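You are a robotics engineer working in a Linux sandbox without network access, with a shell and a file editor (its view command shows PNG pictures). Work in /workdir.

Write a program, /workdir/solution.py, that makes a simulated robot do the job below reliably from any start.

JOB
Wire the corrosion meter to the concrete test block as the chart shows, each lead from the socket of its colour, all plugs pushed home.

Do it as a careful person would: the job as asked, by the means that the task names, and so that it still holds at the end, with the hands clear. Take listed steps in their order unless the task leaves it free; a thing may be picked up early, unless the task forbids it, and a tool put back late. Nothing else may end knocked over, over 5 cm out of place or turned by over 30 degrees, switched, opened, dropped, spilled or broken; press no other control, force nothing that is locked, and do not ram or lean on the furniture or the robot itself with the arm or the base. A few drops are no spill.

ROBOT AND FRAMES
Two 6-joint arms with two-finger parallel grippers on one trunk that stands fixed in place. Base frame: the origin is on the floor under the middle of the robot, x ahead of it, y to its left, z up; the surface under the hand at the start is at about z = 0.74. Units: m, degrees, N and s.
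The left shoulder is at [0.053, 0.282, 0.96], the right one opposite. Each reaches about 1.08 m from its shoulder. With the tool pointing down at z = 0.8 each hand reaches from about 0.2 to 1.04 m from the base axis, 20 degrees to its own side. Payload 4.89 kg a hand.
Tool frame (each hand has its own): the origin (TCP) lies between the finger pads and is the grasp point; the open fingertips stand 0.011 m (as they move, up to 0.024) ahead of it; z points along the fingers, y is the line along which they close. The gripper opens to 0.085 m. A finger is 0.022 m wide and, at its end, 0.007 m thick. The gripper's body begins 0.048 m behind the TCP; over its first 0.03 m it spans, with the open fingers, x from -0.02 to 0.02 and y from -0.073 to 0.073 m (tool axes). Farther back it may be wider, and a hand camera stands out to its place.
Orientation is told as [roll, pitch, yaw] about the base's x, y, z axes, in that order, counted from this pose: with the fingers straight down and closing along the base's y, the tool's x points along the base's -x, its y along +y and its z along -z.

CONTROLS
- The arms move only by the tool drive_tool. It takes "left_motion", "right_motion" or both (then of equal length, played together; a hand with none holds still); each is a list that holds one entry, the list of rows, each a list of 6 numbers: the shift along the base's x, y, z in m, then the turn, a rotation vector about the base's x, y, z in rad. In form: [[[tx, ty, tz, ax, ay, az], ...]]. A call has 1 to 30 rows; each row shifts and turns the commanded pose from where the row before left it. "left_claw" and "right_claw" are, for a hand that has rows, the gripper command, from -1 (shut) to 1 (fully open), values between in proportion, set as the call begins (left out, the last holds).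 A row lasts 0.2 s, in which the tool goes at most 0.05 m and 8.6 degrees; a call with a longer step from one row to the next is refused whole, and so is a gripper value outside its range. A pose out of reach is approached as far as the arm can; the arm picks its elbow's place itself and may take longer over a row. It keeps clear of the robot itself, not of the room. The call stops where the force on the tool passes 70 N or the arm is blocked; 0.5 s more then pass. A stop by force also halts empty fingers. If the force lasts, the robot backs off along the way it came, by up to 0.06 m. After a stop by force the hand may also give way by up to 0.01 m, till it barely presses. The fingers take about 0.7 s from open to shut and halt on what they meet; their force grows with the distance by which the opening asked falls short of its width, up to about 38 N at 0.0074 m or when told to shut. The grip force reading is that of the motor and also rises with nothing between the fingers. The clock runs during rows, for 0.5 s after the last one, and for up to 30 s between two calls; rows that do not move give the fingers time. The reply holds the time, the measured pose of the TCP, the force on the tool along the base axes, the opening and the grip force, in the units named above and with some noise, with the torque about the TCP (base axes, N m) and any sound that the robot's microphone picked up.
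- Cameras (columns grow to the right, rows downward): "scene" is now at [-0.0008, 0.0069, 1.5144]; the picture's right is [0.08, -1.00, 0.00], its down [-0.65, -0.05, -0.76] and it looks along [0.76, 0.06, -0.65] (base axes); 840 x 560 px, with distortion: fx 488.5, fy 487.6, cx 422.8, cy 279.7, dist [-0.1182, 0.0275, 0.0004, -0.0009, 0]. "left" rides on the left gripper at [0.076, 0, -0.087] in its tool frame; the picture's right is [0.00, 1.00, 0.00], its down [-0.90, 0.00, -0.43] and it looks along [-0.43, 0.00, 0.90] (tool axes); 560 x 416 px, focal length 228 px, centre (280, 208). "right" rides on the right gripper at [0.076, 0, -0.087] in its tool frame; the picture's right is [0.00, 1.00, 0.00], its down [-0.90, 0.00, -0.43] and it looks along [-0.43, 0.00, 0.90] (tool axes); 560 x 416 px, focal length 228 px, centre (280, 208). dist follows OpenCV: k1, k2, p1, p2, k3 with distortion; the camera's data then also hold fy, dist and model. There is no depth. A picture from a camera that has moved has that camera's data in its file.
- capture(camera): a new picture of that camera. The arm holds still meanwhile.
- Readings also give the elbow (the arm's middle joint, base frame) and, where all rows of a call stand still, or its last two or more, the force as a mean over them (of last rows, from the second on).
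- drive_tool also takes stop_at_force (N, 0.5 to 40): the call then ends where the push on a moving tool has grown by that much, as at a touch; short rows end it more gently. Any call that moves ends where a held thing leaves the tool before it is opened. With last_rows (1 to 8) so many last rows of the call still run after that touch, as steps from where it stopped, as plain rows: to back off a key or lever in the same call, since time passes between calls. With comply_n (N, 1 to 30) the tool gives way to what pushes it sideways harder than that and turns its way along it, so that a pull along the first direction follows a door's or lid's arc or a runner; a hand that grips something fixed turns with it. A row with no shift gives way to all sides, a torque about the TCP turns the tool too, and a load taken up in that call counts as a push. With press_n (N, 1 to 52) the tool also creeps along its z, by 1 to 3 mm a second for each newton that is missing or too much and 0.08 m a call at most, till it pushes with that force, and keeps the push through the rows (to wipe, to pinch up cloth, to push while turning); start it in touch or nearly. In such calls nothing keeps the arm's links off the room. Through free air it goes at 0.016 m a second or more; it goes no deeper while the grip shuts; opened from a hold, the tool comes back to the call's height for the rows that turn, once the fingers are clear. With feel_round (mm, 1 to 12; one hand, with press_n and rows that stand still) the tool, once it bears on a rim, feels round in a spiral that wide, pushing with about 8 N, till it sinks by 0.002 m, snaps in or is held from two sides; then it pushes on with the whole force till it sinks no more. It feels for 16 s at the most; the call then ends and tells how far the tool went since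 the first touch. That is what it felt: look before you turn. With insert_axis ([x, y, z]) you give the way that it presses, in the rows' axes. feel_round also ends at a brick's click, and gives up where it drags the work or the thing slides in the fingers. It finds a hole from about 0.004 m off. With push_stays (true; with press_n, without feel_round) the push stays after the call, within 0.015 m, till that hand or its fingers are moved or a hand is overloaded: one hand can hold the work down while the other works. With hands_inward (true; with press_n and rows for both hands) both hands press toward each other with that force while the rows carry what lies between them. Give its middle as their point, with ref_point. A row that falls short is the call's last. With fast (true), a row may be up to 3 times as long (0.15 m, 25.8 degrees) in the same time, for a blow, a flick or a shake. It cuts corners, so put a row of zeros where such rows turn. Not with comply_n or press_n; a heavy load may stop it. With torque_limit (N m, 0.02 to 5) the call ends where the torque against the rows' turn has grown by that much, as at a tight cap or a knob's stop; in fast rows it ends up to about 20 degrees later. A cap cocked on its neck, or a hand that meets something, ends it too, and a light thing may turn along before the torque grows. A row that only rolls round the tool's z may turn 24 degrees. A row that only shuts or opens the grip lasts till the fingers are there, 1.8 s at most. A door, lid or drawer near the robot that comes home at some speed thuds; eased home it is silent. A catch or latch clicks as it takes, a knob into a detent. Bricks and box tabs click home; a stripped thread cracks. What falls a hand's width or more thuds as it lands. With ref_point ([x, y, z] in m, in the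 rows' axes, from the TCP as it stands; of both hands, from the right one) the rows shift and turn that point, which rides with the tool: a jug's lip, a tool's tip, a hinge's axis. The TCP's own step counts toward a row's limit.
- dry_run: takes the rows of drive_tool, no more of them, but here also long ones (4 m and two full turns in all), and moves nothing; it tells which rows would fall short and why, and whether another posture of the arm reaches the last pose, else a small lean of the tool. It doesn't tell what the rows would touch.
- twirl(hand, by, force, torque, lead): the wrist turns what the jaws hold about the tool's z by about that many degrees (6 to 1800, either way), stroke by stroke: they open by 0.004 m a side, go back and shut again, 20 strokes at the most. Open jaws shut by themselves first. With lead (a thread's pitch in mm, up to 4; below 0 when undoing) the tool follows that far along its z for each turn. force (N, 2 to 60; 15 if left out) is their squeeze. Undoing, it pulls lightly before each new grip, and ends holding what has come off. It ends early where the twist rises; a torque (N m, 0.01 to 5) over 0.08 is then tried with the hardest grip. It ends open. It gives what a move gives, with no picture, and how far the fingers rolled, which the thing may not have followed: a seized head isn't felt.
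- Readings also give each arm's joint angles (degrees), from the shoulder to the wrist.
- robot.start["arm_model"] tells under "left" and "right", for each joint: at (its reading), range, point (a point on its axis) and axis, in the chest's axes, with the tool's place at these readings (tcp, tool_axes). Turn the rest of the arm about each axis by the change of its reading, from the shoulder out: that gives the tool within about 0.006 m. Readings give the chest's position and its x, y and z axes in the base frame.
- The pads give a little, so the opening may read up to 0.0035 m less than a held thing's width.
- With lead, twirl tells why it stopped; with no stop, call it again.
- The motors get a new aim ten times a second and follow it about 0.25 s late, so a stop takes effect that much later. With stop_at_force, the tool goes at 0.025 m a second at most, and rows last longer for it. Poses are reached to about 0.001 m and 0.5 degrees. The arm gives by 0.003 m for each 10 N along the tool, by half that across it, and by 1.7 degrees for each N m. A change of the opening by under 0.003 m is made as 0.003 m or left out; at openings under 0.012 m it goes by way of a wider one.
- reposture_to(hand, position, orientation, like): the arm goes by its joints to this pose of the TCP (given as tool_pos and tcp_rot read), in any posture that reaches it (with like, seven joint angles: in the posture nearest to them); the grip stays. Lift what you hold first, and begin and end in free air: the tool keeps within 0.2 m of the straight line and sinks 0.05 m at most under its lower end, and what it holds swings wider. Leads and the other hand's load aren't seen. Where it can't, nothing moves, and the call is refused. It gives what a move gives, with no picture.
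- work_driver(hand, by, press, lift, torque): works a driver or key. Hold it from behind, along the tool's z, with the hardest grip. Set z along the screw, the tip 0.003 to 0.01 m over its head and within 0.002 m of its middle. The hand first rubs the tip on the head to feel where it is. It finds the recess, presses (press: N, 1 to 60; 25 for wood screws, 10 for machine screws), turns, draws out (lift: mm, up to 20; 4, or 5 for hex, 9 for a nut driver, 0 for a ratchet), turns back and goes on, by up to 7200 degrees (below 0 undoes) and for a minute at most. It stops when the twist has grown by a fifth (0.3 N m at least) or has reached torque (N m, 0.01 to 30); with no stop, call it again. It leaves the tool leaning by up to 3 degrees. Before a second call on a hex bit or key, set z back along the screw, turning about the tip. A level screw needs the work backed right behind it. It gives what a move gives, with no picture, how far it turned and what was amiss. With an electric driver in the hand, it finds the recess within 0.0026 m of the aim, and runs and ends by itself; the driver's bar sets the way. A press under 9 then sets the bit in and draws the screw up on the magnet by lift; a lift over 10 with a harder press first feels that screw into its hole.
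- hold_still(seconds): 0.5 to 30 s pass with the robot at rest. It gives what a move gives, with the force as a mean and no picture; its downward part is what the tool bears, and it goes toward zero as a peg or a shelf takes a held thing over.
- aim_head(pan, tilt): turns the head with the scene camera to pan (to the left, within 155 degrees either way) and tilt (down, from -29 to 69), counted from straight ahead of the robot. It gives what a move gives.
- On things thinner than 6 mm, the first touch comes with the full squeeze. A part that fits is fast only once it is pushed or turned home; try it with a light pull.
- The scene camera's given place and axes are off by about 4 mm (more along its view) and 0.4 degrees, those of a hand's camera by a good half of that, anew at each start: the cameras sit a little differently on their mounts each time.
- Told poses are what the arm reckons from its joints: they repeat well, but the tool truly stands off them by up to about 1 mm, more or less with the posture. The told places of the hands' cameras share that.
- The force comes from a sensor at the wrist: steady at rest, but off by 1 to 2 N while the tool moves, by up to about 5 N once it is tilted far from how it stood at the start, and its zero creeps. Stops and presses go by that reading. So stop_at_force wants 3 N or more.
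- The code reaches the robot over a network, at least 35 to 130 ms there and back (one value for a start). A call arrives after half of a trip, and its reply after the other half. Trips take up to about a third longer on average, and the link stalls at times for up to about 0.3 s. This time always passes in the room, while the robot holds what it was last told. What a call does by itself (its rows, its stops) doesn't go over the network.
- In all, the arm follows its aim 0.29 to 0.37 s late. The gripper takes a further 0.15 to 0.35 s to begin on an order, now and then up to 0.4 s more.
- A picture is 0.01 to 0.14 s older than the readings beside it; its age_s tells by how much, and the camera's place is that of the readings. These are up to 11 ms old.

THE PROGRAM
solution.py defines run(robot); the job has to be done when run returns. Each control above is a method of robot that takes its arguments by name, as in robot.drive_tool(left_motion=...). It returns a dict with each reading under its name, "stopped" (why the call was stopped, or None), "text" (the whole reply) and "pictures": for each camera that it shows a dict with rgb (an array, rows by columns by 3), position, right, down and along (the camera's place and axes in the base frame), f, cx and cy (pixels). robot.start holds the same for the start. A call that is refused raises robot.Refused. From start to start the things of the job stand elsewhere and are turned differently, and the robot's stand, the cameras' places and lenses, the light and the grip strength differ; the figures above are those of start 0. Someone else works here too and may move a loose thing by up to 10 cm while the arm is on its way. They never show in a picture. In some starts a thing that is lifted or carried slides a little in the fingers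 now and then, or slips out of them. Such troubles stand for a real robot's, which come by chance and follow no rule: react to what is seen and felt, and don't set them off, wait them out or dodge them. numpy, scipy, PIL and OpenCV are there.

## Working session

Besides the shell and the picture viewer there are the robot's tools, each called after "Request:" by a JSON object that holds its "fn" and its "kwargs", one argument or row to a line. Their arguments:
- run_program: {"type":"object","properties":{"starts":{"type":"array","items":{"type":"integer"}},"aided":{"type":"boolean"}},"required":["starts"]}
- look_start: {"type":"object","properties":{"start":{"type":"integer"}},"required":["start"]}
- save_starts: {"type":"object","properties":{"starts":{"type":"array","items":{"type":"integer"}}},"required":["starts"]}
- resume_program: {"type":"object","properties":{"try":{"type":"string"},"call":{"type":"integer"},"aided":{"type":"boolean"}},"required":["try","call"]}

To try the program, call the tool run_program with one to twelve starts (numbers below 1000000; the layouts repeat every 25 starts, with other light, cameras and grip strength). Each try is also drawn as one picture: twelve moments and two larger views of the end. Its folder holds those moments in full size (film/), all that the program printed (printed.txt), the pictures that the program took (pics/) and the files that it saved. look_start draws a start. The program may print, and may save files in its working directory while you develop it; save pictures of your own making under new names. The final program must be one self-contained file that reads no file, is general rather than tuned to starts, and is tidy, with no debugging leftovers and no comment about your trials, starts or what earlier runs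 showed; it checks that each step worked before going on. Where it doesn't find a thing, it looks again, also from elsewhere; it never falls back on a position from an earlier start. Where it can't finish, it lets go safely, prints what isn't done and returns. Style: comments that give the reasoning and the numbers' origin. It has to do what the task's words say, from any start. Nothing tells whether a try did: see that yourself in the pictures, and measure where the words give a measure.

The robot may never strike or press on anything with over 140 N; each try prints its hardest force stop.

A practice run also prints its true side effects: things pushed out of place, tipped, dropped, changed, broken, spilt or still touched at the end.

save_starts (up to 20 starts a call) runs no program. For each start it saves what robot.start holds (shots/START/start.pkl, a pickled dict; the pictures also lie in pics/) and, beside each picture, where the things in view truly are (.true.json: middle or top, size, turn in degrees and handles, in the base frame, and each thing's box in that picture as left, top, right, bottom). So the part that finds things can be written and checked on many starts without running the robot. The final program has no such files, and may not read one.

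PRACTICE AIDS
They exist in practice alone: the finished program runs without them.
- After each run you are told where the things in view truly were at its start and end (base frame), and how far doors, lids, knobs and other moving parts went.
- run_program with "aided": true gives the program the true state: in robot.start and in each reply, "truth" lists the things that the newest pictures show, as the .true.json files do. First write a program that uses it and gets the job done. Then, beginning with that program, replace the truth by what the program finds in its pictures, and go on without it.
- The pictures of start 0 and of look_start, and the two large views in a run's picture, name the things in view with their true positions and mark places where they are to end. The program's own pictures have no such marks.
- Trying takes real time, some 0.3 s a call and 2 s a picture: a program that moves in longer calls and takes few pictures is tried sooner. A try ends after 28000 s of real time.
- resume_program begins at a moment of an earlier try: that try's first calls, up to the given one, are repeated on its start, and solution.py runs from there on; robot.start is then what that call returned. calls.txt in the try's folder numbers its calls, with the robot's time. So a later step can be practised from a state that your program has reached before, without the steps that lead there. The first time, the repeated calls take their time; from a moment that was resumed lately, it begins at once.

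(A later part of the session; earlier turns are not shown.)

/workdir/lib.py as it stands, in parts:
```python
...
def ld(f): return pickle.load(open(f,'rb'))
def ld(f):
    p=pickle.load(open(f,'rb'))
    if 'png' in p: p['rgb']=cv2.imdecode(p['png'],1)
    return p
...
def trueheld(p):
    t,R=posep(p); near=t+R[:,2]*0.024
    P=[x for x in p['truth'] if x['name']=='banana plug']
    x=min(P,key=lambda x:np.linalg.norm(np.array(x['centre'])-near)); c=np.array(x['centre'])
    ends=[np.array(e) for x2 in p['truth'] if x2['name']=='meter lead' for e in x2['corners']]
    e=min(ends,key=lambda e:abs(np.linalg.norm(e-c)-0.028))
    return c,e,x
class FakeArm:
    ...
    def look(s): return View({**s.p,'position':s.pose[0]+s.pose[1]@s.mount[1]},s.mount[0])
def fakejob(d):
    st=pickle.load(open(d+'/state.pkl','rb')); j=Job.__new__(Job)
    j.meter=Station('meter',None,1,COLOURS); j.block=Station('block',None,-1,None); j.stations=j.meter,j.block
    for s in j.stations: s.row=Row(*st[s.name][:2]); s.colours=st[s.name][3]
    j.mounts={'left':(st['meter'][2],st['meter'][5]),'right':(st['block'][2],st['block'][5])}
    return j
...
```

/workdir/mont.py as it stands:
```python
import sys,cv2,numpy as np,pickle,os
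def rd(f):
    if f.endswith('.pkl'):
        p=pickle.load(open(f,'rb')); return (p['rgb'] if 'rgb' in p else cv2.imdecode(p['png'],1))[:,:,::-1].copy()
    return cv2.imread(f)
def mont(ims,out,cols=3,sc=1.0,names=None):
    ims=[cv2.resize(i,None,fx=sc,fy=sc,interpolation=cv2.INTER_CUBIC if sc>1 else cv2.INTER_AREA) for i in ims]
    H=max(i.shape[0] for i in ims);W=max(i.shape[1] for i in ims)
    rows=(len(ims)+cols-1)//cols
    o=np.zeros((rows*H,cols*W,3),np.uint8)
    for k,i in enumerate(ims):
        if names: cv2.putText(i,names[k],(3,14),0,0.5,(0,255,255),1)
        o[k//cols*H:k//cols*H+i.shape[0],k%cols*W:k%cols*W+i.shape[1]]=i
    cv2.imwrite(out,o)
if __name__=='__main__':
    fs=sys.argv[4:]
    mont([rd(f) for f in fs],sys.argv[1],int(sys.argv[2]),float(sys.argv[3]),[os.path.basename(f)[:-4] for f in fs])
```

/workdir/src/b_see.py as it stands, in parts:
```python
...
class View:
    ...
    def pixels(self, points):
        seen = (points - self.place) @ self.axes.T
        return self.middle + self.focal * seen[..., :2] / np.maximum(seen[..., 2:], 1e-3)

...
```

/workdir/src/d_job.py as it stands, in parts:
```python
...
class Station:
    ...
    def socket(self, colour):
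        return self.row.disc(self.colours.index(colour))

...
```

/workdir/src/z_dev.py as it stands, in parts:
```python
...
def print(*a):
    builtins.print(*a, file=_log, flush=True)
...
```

View /workdir/runs/009_start3/film.png

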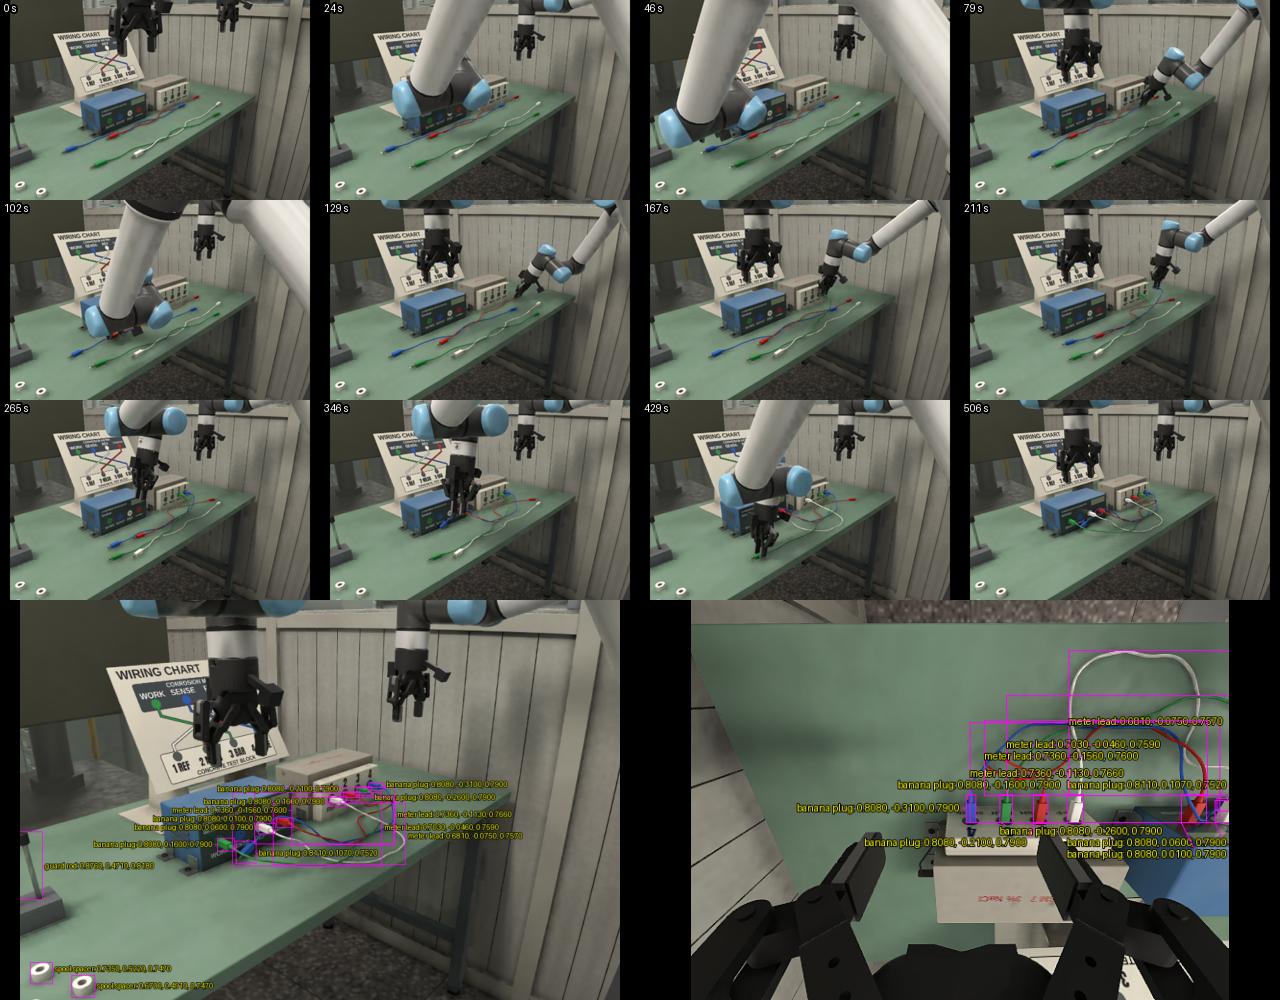

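```bash
cd /workdir && python3 mont.py v/a.png 3 0.8 runs/009_start3/shot0{45,47,49,50,51,52,54,55,56}_*; python3 mont.py v/b.png 3 0.8 runs/009_start14/shot0{51,52,53,54,55,56,57,58,59}_*; grep -n -A16 "wire blue meter" runs/009_start14/log.txt | cut -c1-150; grep -n -B3 -A16 "shot 55" runs/009_start14/detail.txt | cut -c1-330
```

```text
37:[47][48][49][50]wire blue meter [0.776 0.258] 90 s1.00 c0.00 of 5
38-[51]   hover [0.7759 0.2601] 89 s1.00 c0.00
39-   short 0.0009 width 0.0128
40-[52][53][54]   hold [ 0.3 -0.5  0.5 -2.8] s0.96
41-[55]   probe False [ 2.2  0.3 -0.2] [ 0.  -0.3  0.9]
42-[56]   feel False [ 8.4 -1.1  2.4] [-2.4  0.2  0.6] [0.9, -12.0, 0.4]
43-   push 15 False [ 8.4 -1.1  2.3] [-2.   0.1  0. ]
44-   push 22 False [ 8.6 -1.2  2.3] [-2.  -0.1  0.8]
45-   push 28 False [ 8.7 -1.2  1.9] [-2.8  0.2  0.4]
46-   push 34 False [ 9.3 -1.3  1.9] [-4.5 -0.1  1.3]
47-   push 40 False [11.6 -1.2  1.3] [-1.8  0.9  2.1]
48-[57][58][59][60]wire red meter [0.785 0.178] 73 s1.00 c0.00 of 4
49-[61]   hover [0.7858 0.1781] 74 s0.84 c0.17
50-   short -0.0011 width 0.0132
51-[62][63][64]   hold [-0.4 -0.3  0.8  1.3] s0.83
52-[65]   probe False [ 6.7 -0.2 -1.1] [-0.8 -1.   0.1]
53-[66]   feel False [13.4 -0.5 -0.4] [-2.1  0.   0.5] [0.4, -11.7, 0.4]
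181-181 shot 54 see_hold
182-182 l 264.6 {} [0.8222, 0.1609, 0.8154] [0.0, -13.0, 0.2] [-0.1, -0.5, 1.5] 0.0132 37.7 ["left joints allow a turn about the tool's z of: [180.0, -160.0]"]
183-183 l 265.7 {} [0.8208, 0.1613, 0.8143] [0.0, -13.0, 0.2] [-0.2, -0.3, 1.4] 0.0132 37.6 ["left joints allow a turn about the tool's z of: [180.0, -160.0]"]
184:184 shot 55 wire
185-185 l 267.9 {'stop_at_force': 6} [0.829, 0.1616, 0.8139] [0.0, -12.8, 0.2] [0.0, -0.3, 0.9] 0.0128 38.5 ["left joints allow a turn about the tool's z of: [180.0, -160.0]", "stopped in row 8 (left hand): the force on the tool changed by as much as was asked; the commanded pose now lies on the row's line, as far along as the t
186-186 shot 56 wire
187-187 l 273.9 {'press_n': 10, 'feel_round': 5, 'insert_axis': [0.9999988306633251, 0.0015292717163618483, 0.0]} [0.8352, 0.1602, 0.8165] [0.9, -12.0, 0.4] [-2.4, 0.2, 0.6] 0.0128 37.8 ["left joints allow a turn about the tool's z of: [180.0, -160.0]", 'the left tool went since the first touch: [0.0049, -0.0011, 0.0011]', 'stop
188-188 l 275.3 {'stop_at_force': 15} [0.8352, 0.1602, 0.8164] [0.9, -11.9, 0.4] [-2.0, 0.1, 0.0] 0.0128 37.7 ["left joints allow a turn about the tool's z of: [180.0, -160.0]", "stopped in row 4 (left hand): the force on the tool changed by as much as was asked; the commanded pose now lies on the row's line, as far along as the
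189-189 l 276.9 {'stop_at_force': 22} [0.8354, 0.1601, 0.8164] [1.0, -11.5, 0.4] [-2.0, -0.1, 0.8] 0.0128 38.2 ["left joints allow a turn about the tool's z of: [180.0, -160.0]", "stopped in row 5 (left hand): the force on the tool changed by as much as was asked; the commanded pose now lies on the row's line, as far along as th
190-190 l 278.7 {'stop_at_force': 28} [0.8355, 0.1601, 0.816] [0.8, -11.7, 0.6] [-2.8, 0.2, 0.4] 0.0128 37.6 ["left joints allow a turn about the tool's z of: [180.0, -160.0]", "stopped in row 6 (left hand): the force on the tool changed by as much as was asked; the commanded pose now lies on the row's line, as far along as the 
191-191 l 280.7 {'stop_at_force': 34} [0.8361, 0.16, 0.816] [0.8, -10.8, 0.7] [-4.5, -0.1, 1.3] 0.0128 37.6 ["left joints allow a turn about the tool's z of: [180.0, -160.0]", "stopped in row 7 (left hand): the force on the tool changed by as much as was asked; the commanded pose now lies on the row's line, as far along as the t
192-192 l 283.2 {'stop_at_force': 40} [0.8384, 0.1601, 0.8154] [1.1, -9.9, 0.3] [-1.8, 0.9, 2.1] 0.0132 37.5 ["left joints allow a turn about the tool's z of: [180.0, -160.0]", "stopped in row 9 (left hand): the force on the tool changed by as much as was asked; the commanded pose now lies on the row's line, as far along as the 
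193-193 shot 57 wire
194-194 l 284.6 {'left_claw': -0.43529411764705883} [0.8383, 0.16, 0.8146] [1.1, -9.9, 0.3] [-0.7, 0.1, 0.6] 0.024 0.1 ["left joints allow a turn about the tool's z of: [180.0, -160.0]"]
195-195 l 286.1 {} [0.8385, 0.16, 0.8546] [1.2, -9.9, 0.3] [0.6, 0.2, 0.8] 0.024 0.1 ["left joints allow a turn about the tool's z of: [180.0, -160.0]"]
196-196 shot 58 wire
197-197 l 287.5 {} [0.8385, 0.1599, 0.9081] [1.1, -9.9, 0.3] [0.4, -0.4, 0.6] 0.024 0.0 ["left joints allow a turn about the tool's z of: [180.0, -160.0]"]
198-198 l 290.0 {'left_claw': 1.0} [0.7751, 0.2249, 0.9775] [0.3, 2.2, 0.0] [-0.3, -0.1, 0.4] 0.0847 0.1 ["left joints allow a turn about the tool's z of: [180.0, -170.0]"]
199-199 l 291.1 {'left_claw': 1.0} [0.775, 0.2249, 0.9774] [0.3, 2.2, 0.0] [-0.5, -0.2, 0.2] 0.0847 0.0 ["left joints allow a turn about the tool's z of: [180.0, -170.0]"]
200-200 shot 59 survey
```

View /workdir/v/a.png

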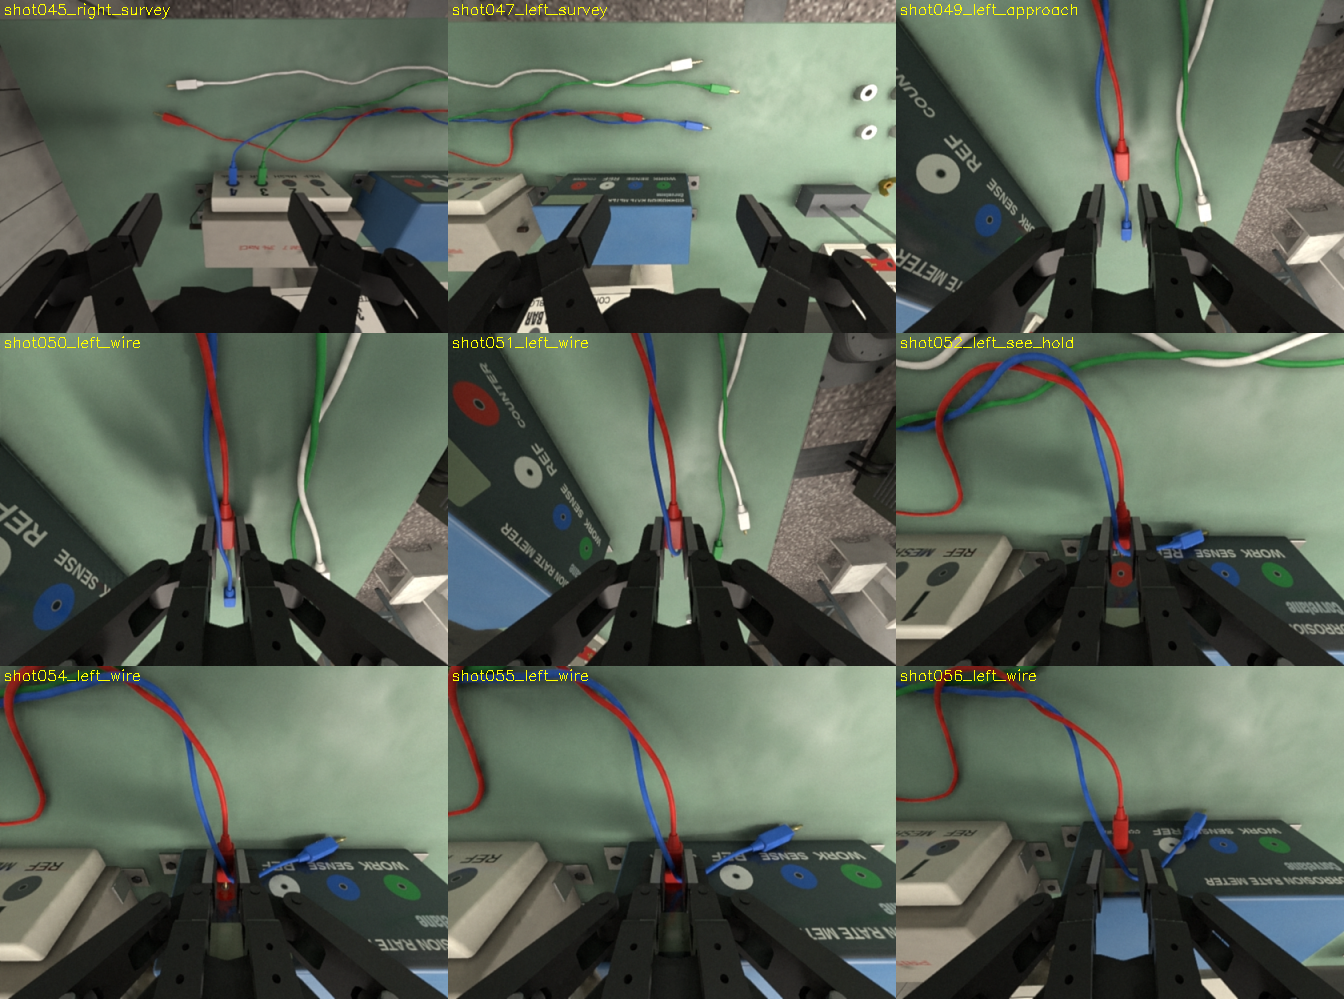

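View /workdir/v/b.png

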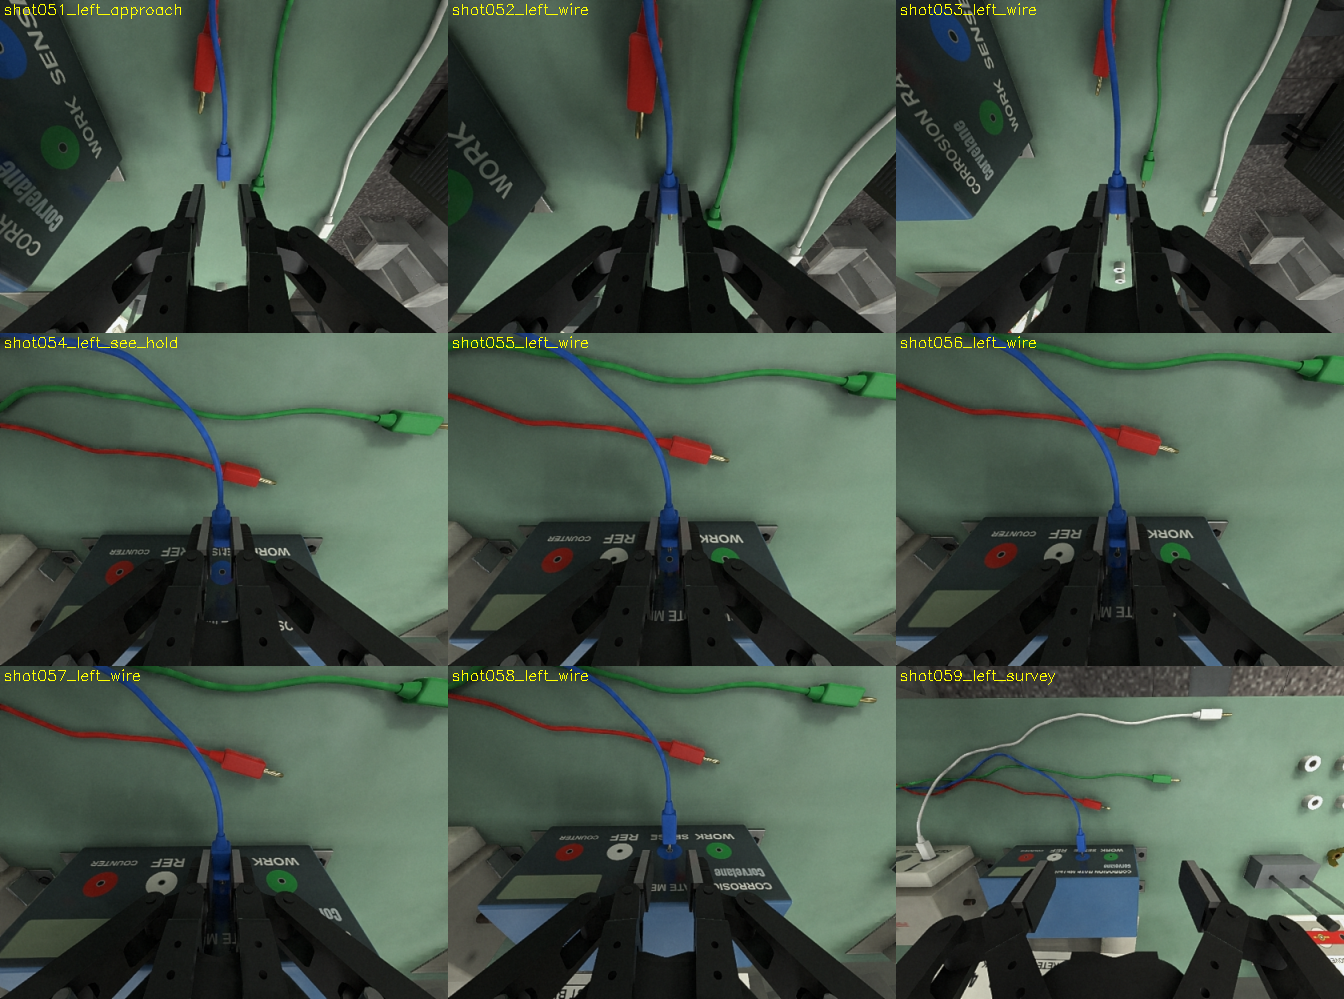

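```bash
cd /workdir && cat > t11.py <<'E'
from lib import *
import re,os
ims=[];names=[]
for d in sys.argv[1:]:
    j=fakejob(d); t=open(d+'/log.txt').read()
    for blk in t.split('wire ')[1:]:
        m=re.search(r'\[(\d+)\]   probe (\w+) \[(.*?)\]',blk)
        if not m: continue
        col,stn=blk.split()[:2]; n=int(m.group(1)); p=ld(glob.glob(d+'/shot%03d_*'%n)[0]); arm=FakeArm(p,j.mounts[p['side']]); v=arm.look()
        st=j.meter if stn=='meter' else j.block; s=st.socket(col)
        c,e,x=trueheld(p); k=8; o=np.array([255,205])
        im=cv2.resize(p['rgb'][o[1]:o[1]+85,o[0]:o[0]+50,::-1],None,fx=k,fy=k,interpolation=cv2.INTER_CUBIC)
        im=(255*(im/255.)**0.55).astype(np.uint8)
        q=((v.pixels(s)-o+.5)*k).astype(int); cv2.drawMarker(im,tuple(map(int,q)),(255,0,255),cv2.MARKER_CROSS,8,1)
        ims.append(im); names.append('%s %s %s'%(col,m.group(2),m.group(3)))
        print(n,col,stn,m.group(2),m.group(3),c,e,s,x['size'] if 'size' in x else '')
mont(ims,'v/a.png',4,0.8,names)
E
python3 t11.py runs/009_start14
```

```text
28 white block True  6.2 -0.  -0.1 [ 0.832 -0.109  0.79 ] [ 0.804 -0.109  0.79 ] [ 0.8694 -0.1093  0.7901] [0.013, 0.013, 0.06]
37 green block True  6.7  0.3 -0.3 [ 0.833 -0.21   0.791] [ 0.805 -0.21   0.791] [ 0.8694 -0.2093  0.7901] [0.013, 0.013, 0.06]
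46 blue block True 6.6 0.4 0.4 [ 0.833 -0.259  0.79 ] [ 0.805 -0.259  0.791] [ 0.8695 -0.2593  0.7901] [0.013, 0.013, 0.06]
55 blue meter False  2.2  0.3 -0.2 [0.832 0.161 0.791] [0.804 0.161 0.794] [0.8692 0.1608 0.7899] [0.013, 0.013, 0.06]
65 red meter False  6.7 -0.2 -1.1 [0.833 0.061 0.79 ] [0.805 0.061 0.789] [0.8693 0.0608 0.7899] [0.013, 0.013, 0.06]
75 white meter True  6.  -0.4  0.  [0.832 0.111 0.79 ] [0.804 0.11  0.79 ] [0.8693 0.1108 0.7899] [0.013, 0.013, 0.06]
84 green meter True  6.1 -0.6 -0.3 [0.833 0.211 0.79 ] [0.805 0.21  0.79 ] [0.8691 0.2108 0.7899] [0.013, 0.013, 0.06]
93 red block True  7.2  0.3 -0.5 [ 0.833 -0.16   0.791] [ 0.805 -0.159  0.79 ] [ 0.8694 -0.1593  0.7901] [0.013, 0.013, 0.06]
```

View /workdir/v/a.png

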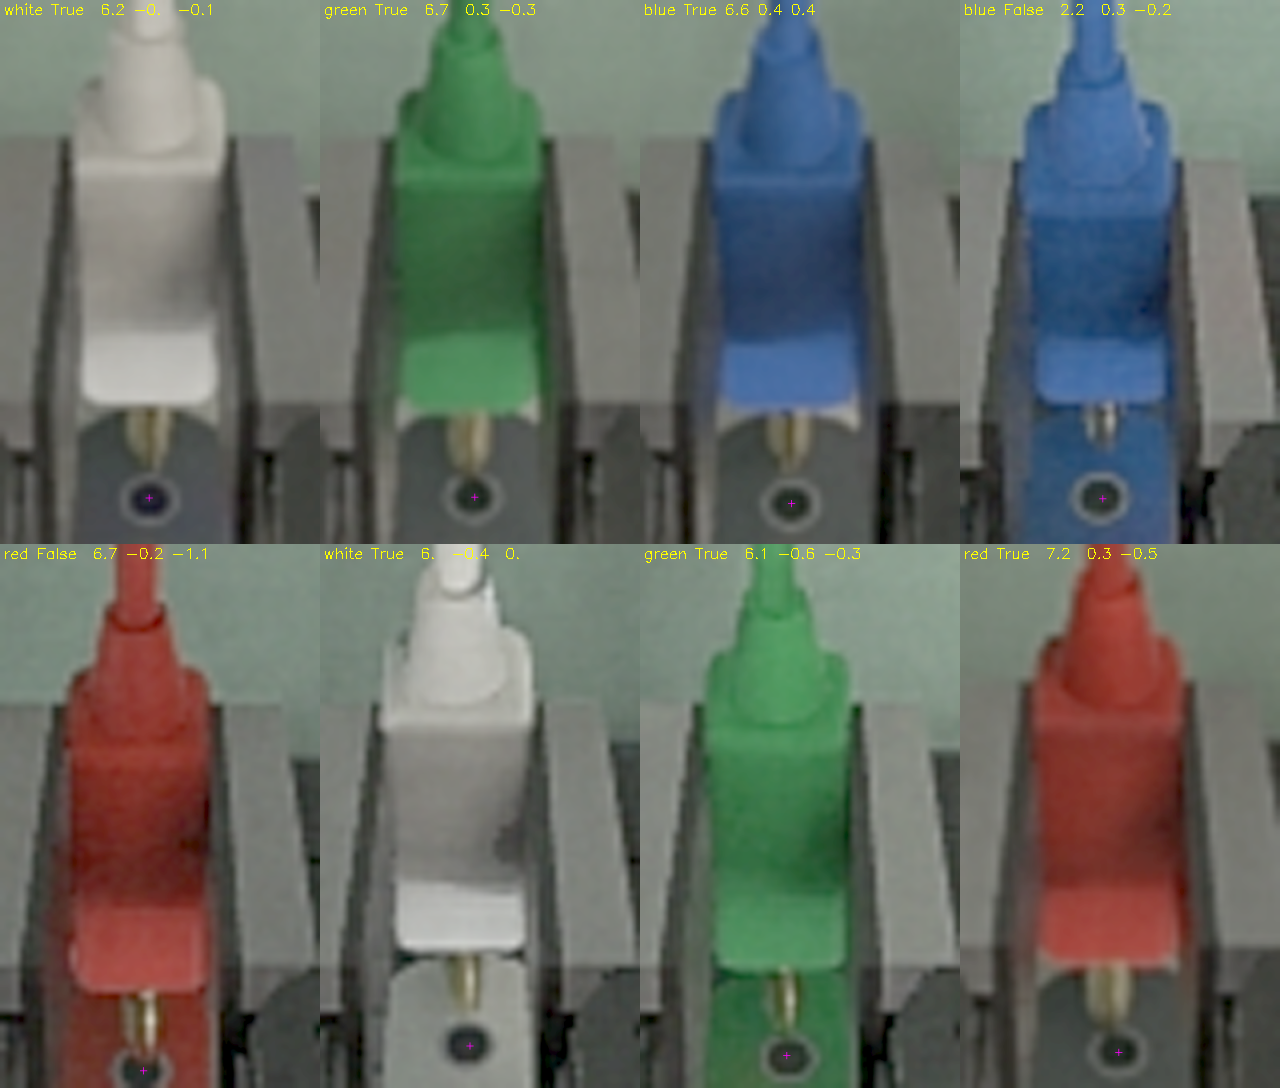

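```bash
cd /workdir && cat > t12.py <<'E'
from lib import *
import re,os
ims=[];names=[]
for d in sys.argv[1:]:
    j=fakejob(d); t=open(d+'/log.txt').read()
    for blk in t.split('wire ')[1:]:
        m=re.search(r'\[(\d+)\]   hold',blk)
        if not m: continue
        col,stn=blk.split()[:2]; n=int(m.group(1)); p=ld(glob.glob(d+'/shot%03d_*'%n)[0]); arm=FakeArm(p,j.mounts[p['side']]); v=arm.look()
        c,e,x=trueheld(p); k=4; o=np.array([262,210])
        im=cv2.resize(p['rgb'][o[1]:o[1]+85,o[0]:o[0]+36,::-1],None,fx=k,fy=k,interpolation=cv2.INTER_CUBIC)
        im=(255*(im/255.)**0.6).astype(np.uint8)
        y=np.minimum(v.log[...,0],v.log[...,1])-v.log[...,2]
        y=cv2.resize(((y[o[1]+45:o[1]+85,o[0]:o[0]+36]+0.1)*400).clip(0,255).astype(np.uint8),None,fx=k,fy=k,interpolation=cv2.INTER_CUBIC)
        ims.append(np.vstack([im,np.dstack([y]*3)])); names.append('%d %d'%(n,round((c[2]-e[2])*1e3)))
mont(ims,'v/a.png',12,0.8,names)
E
python3 t12.py runs/009_start{14,8,6,12}
```

```text
(no output)
```

View /workdir/v/a.png

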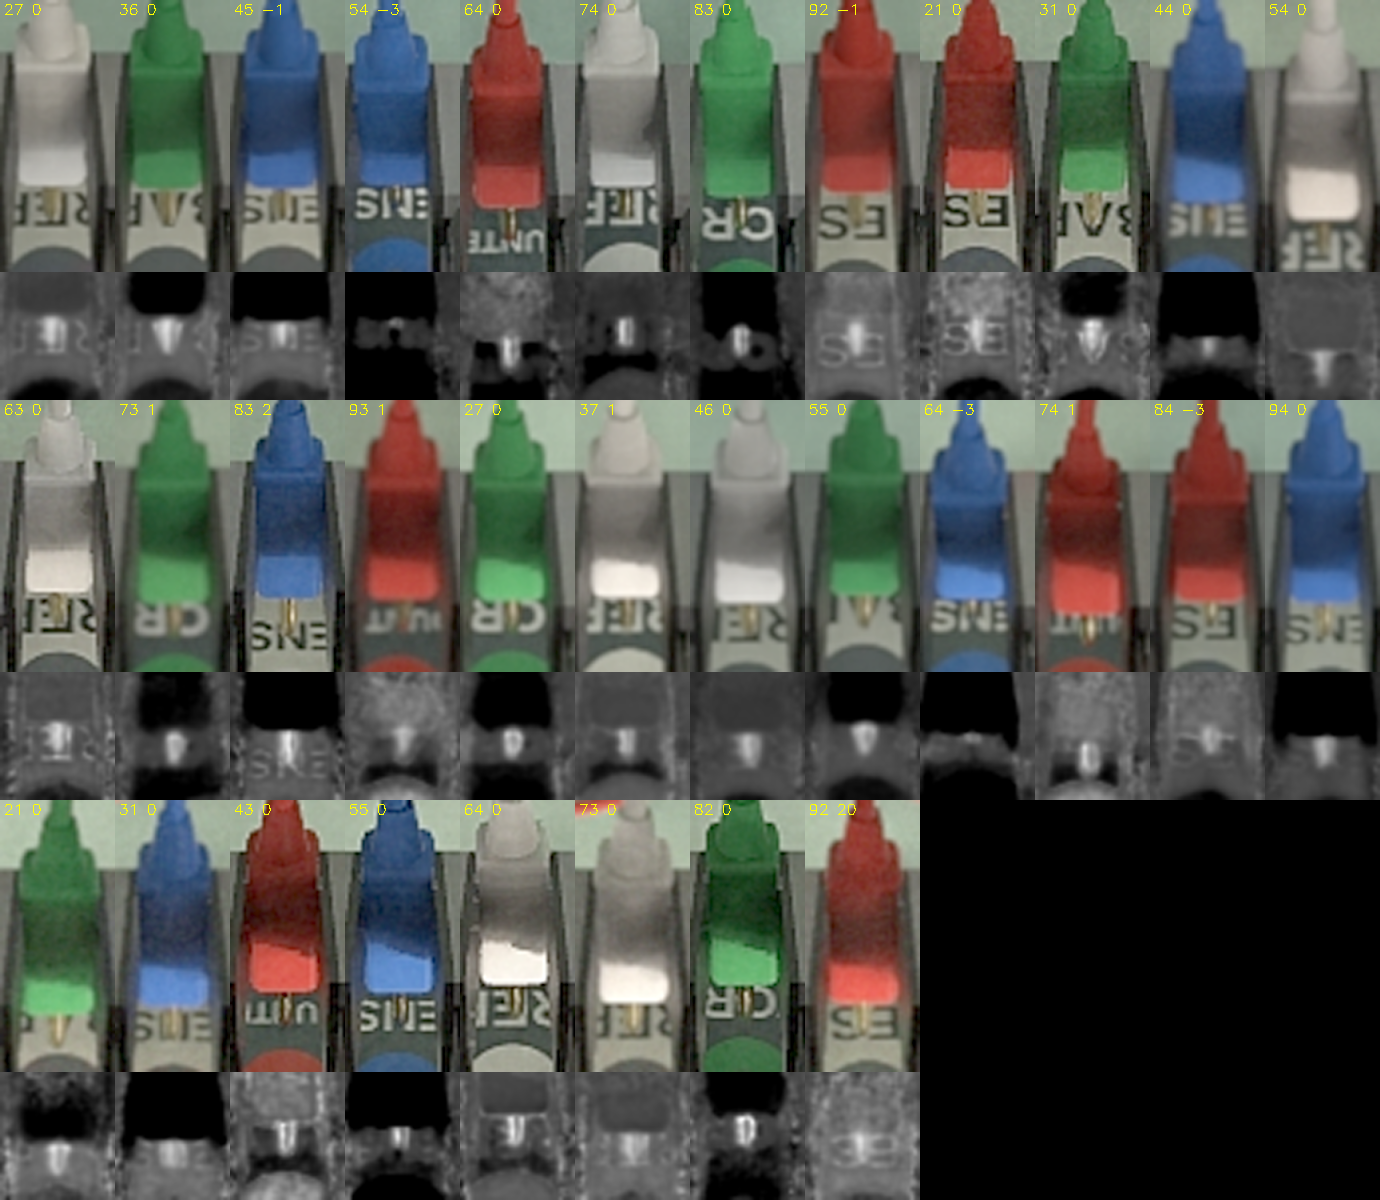

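```bash
cd /workdir && sed -e 's/n=int(m.group(1));/n=int(m.group(1))-1;/' t12.py > t13.py && python3 t13.py runs/009_start{14,8,6,12}
```

```text
(no output)
```

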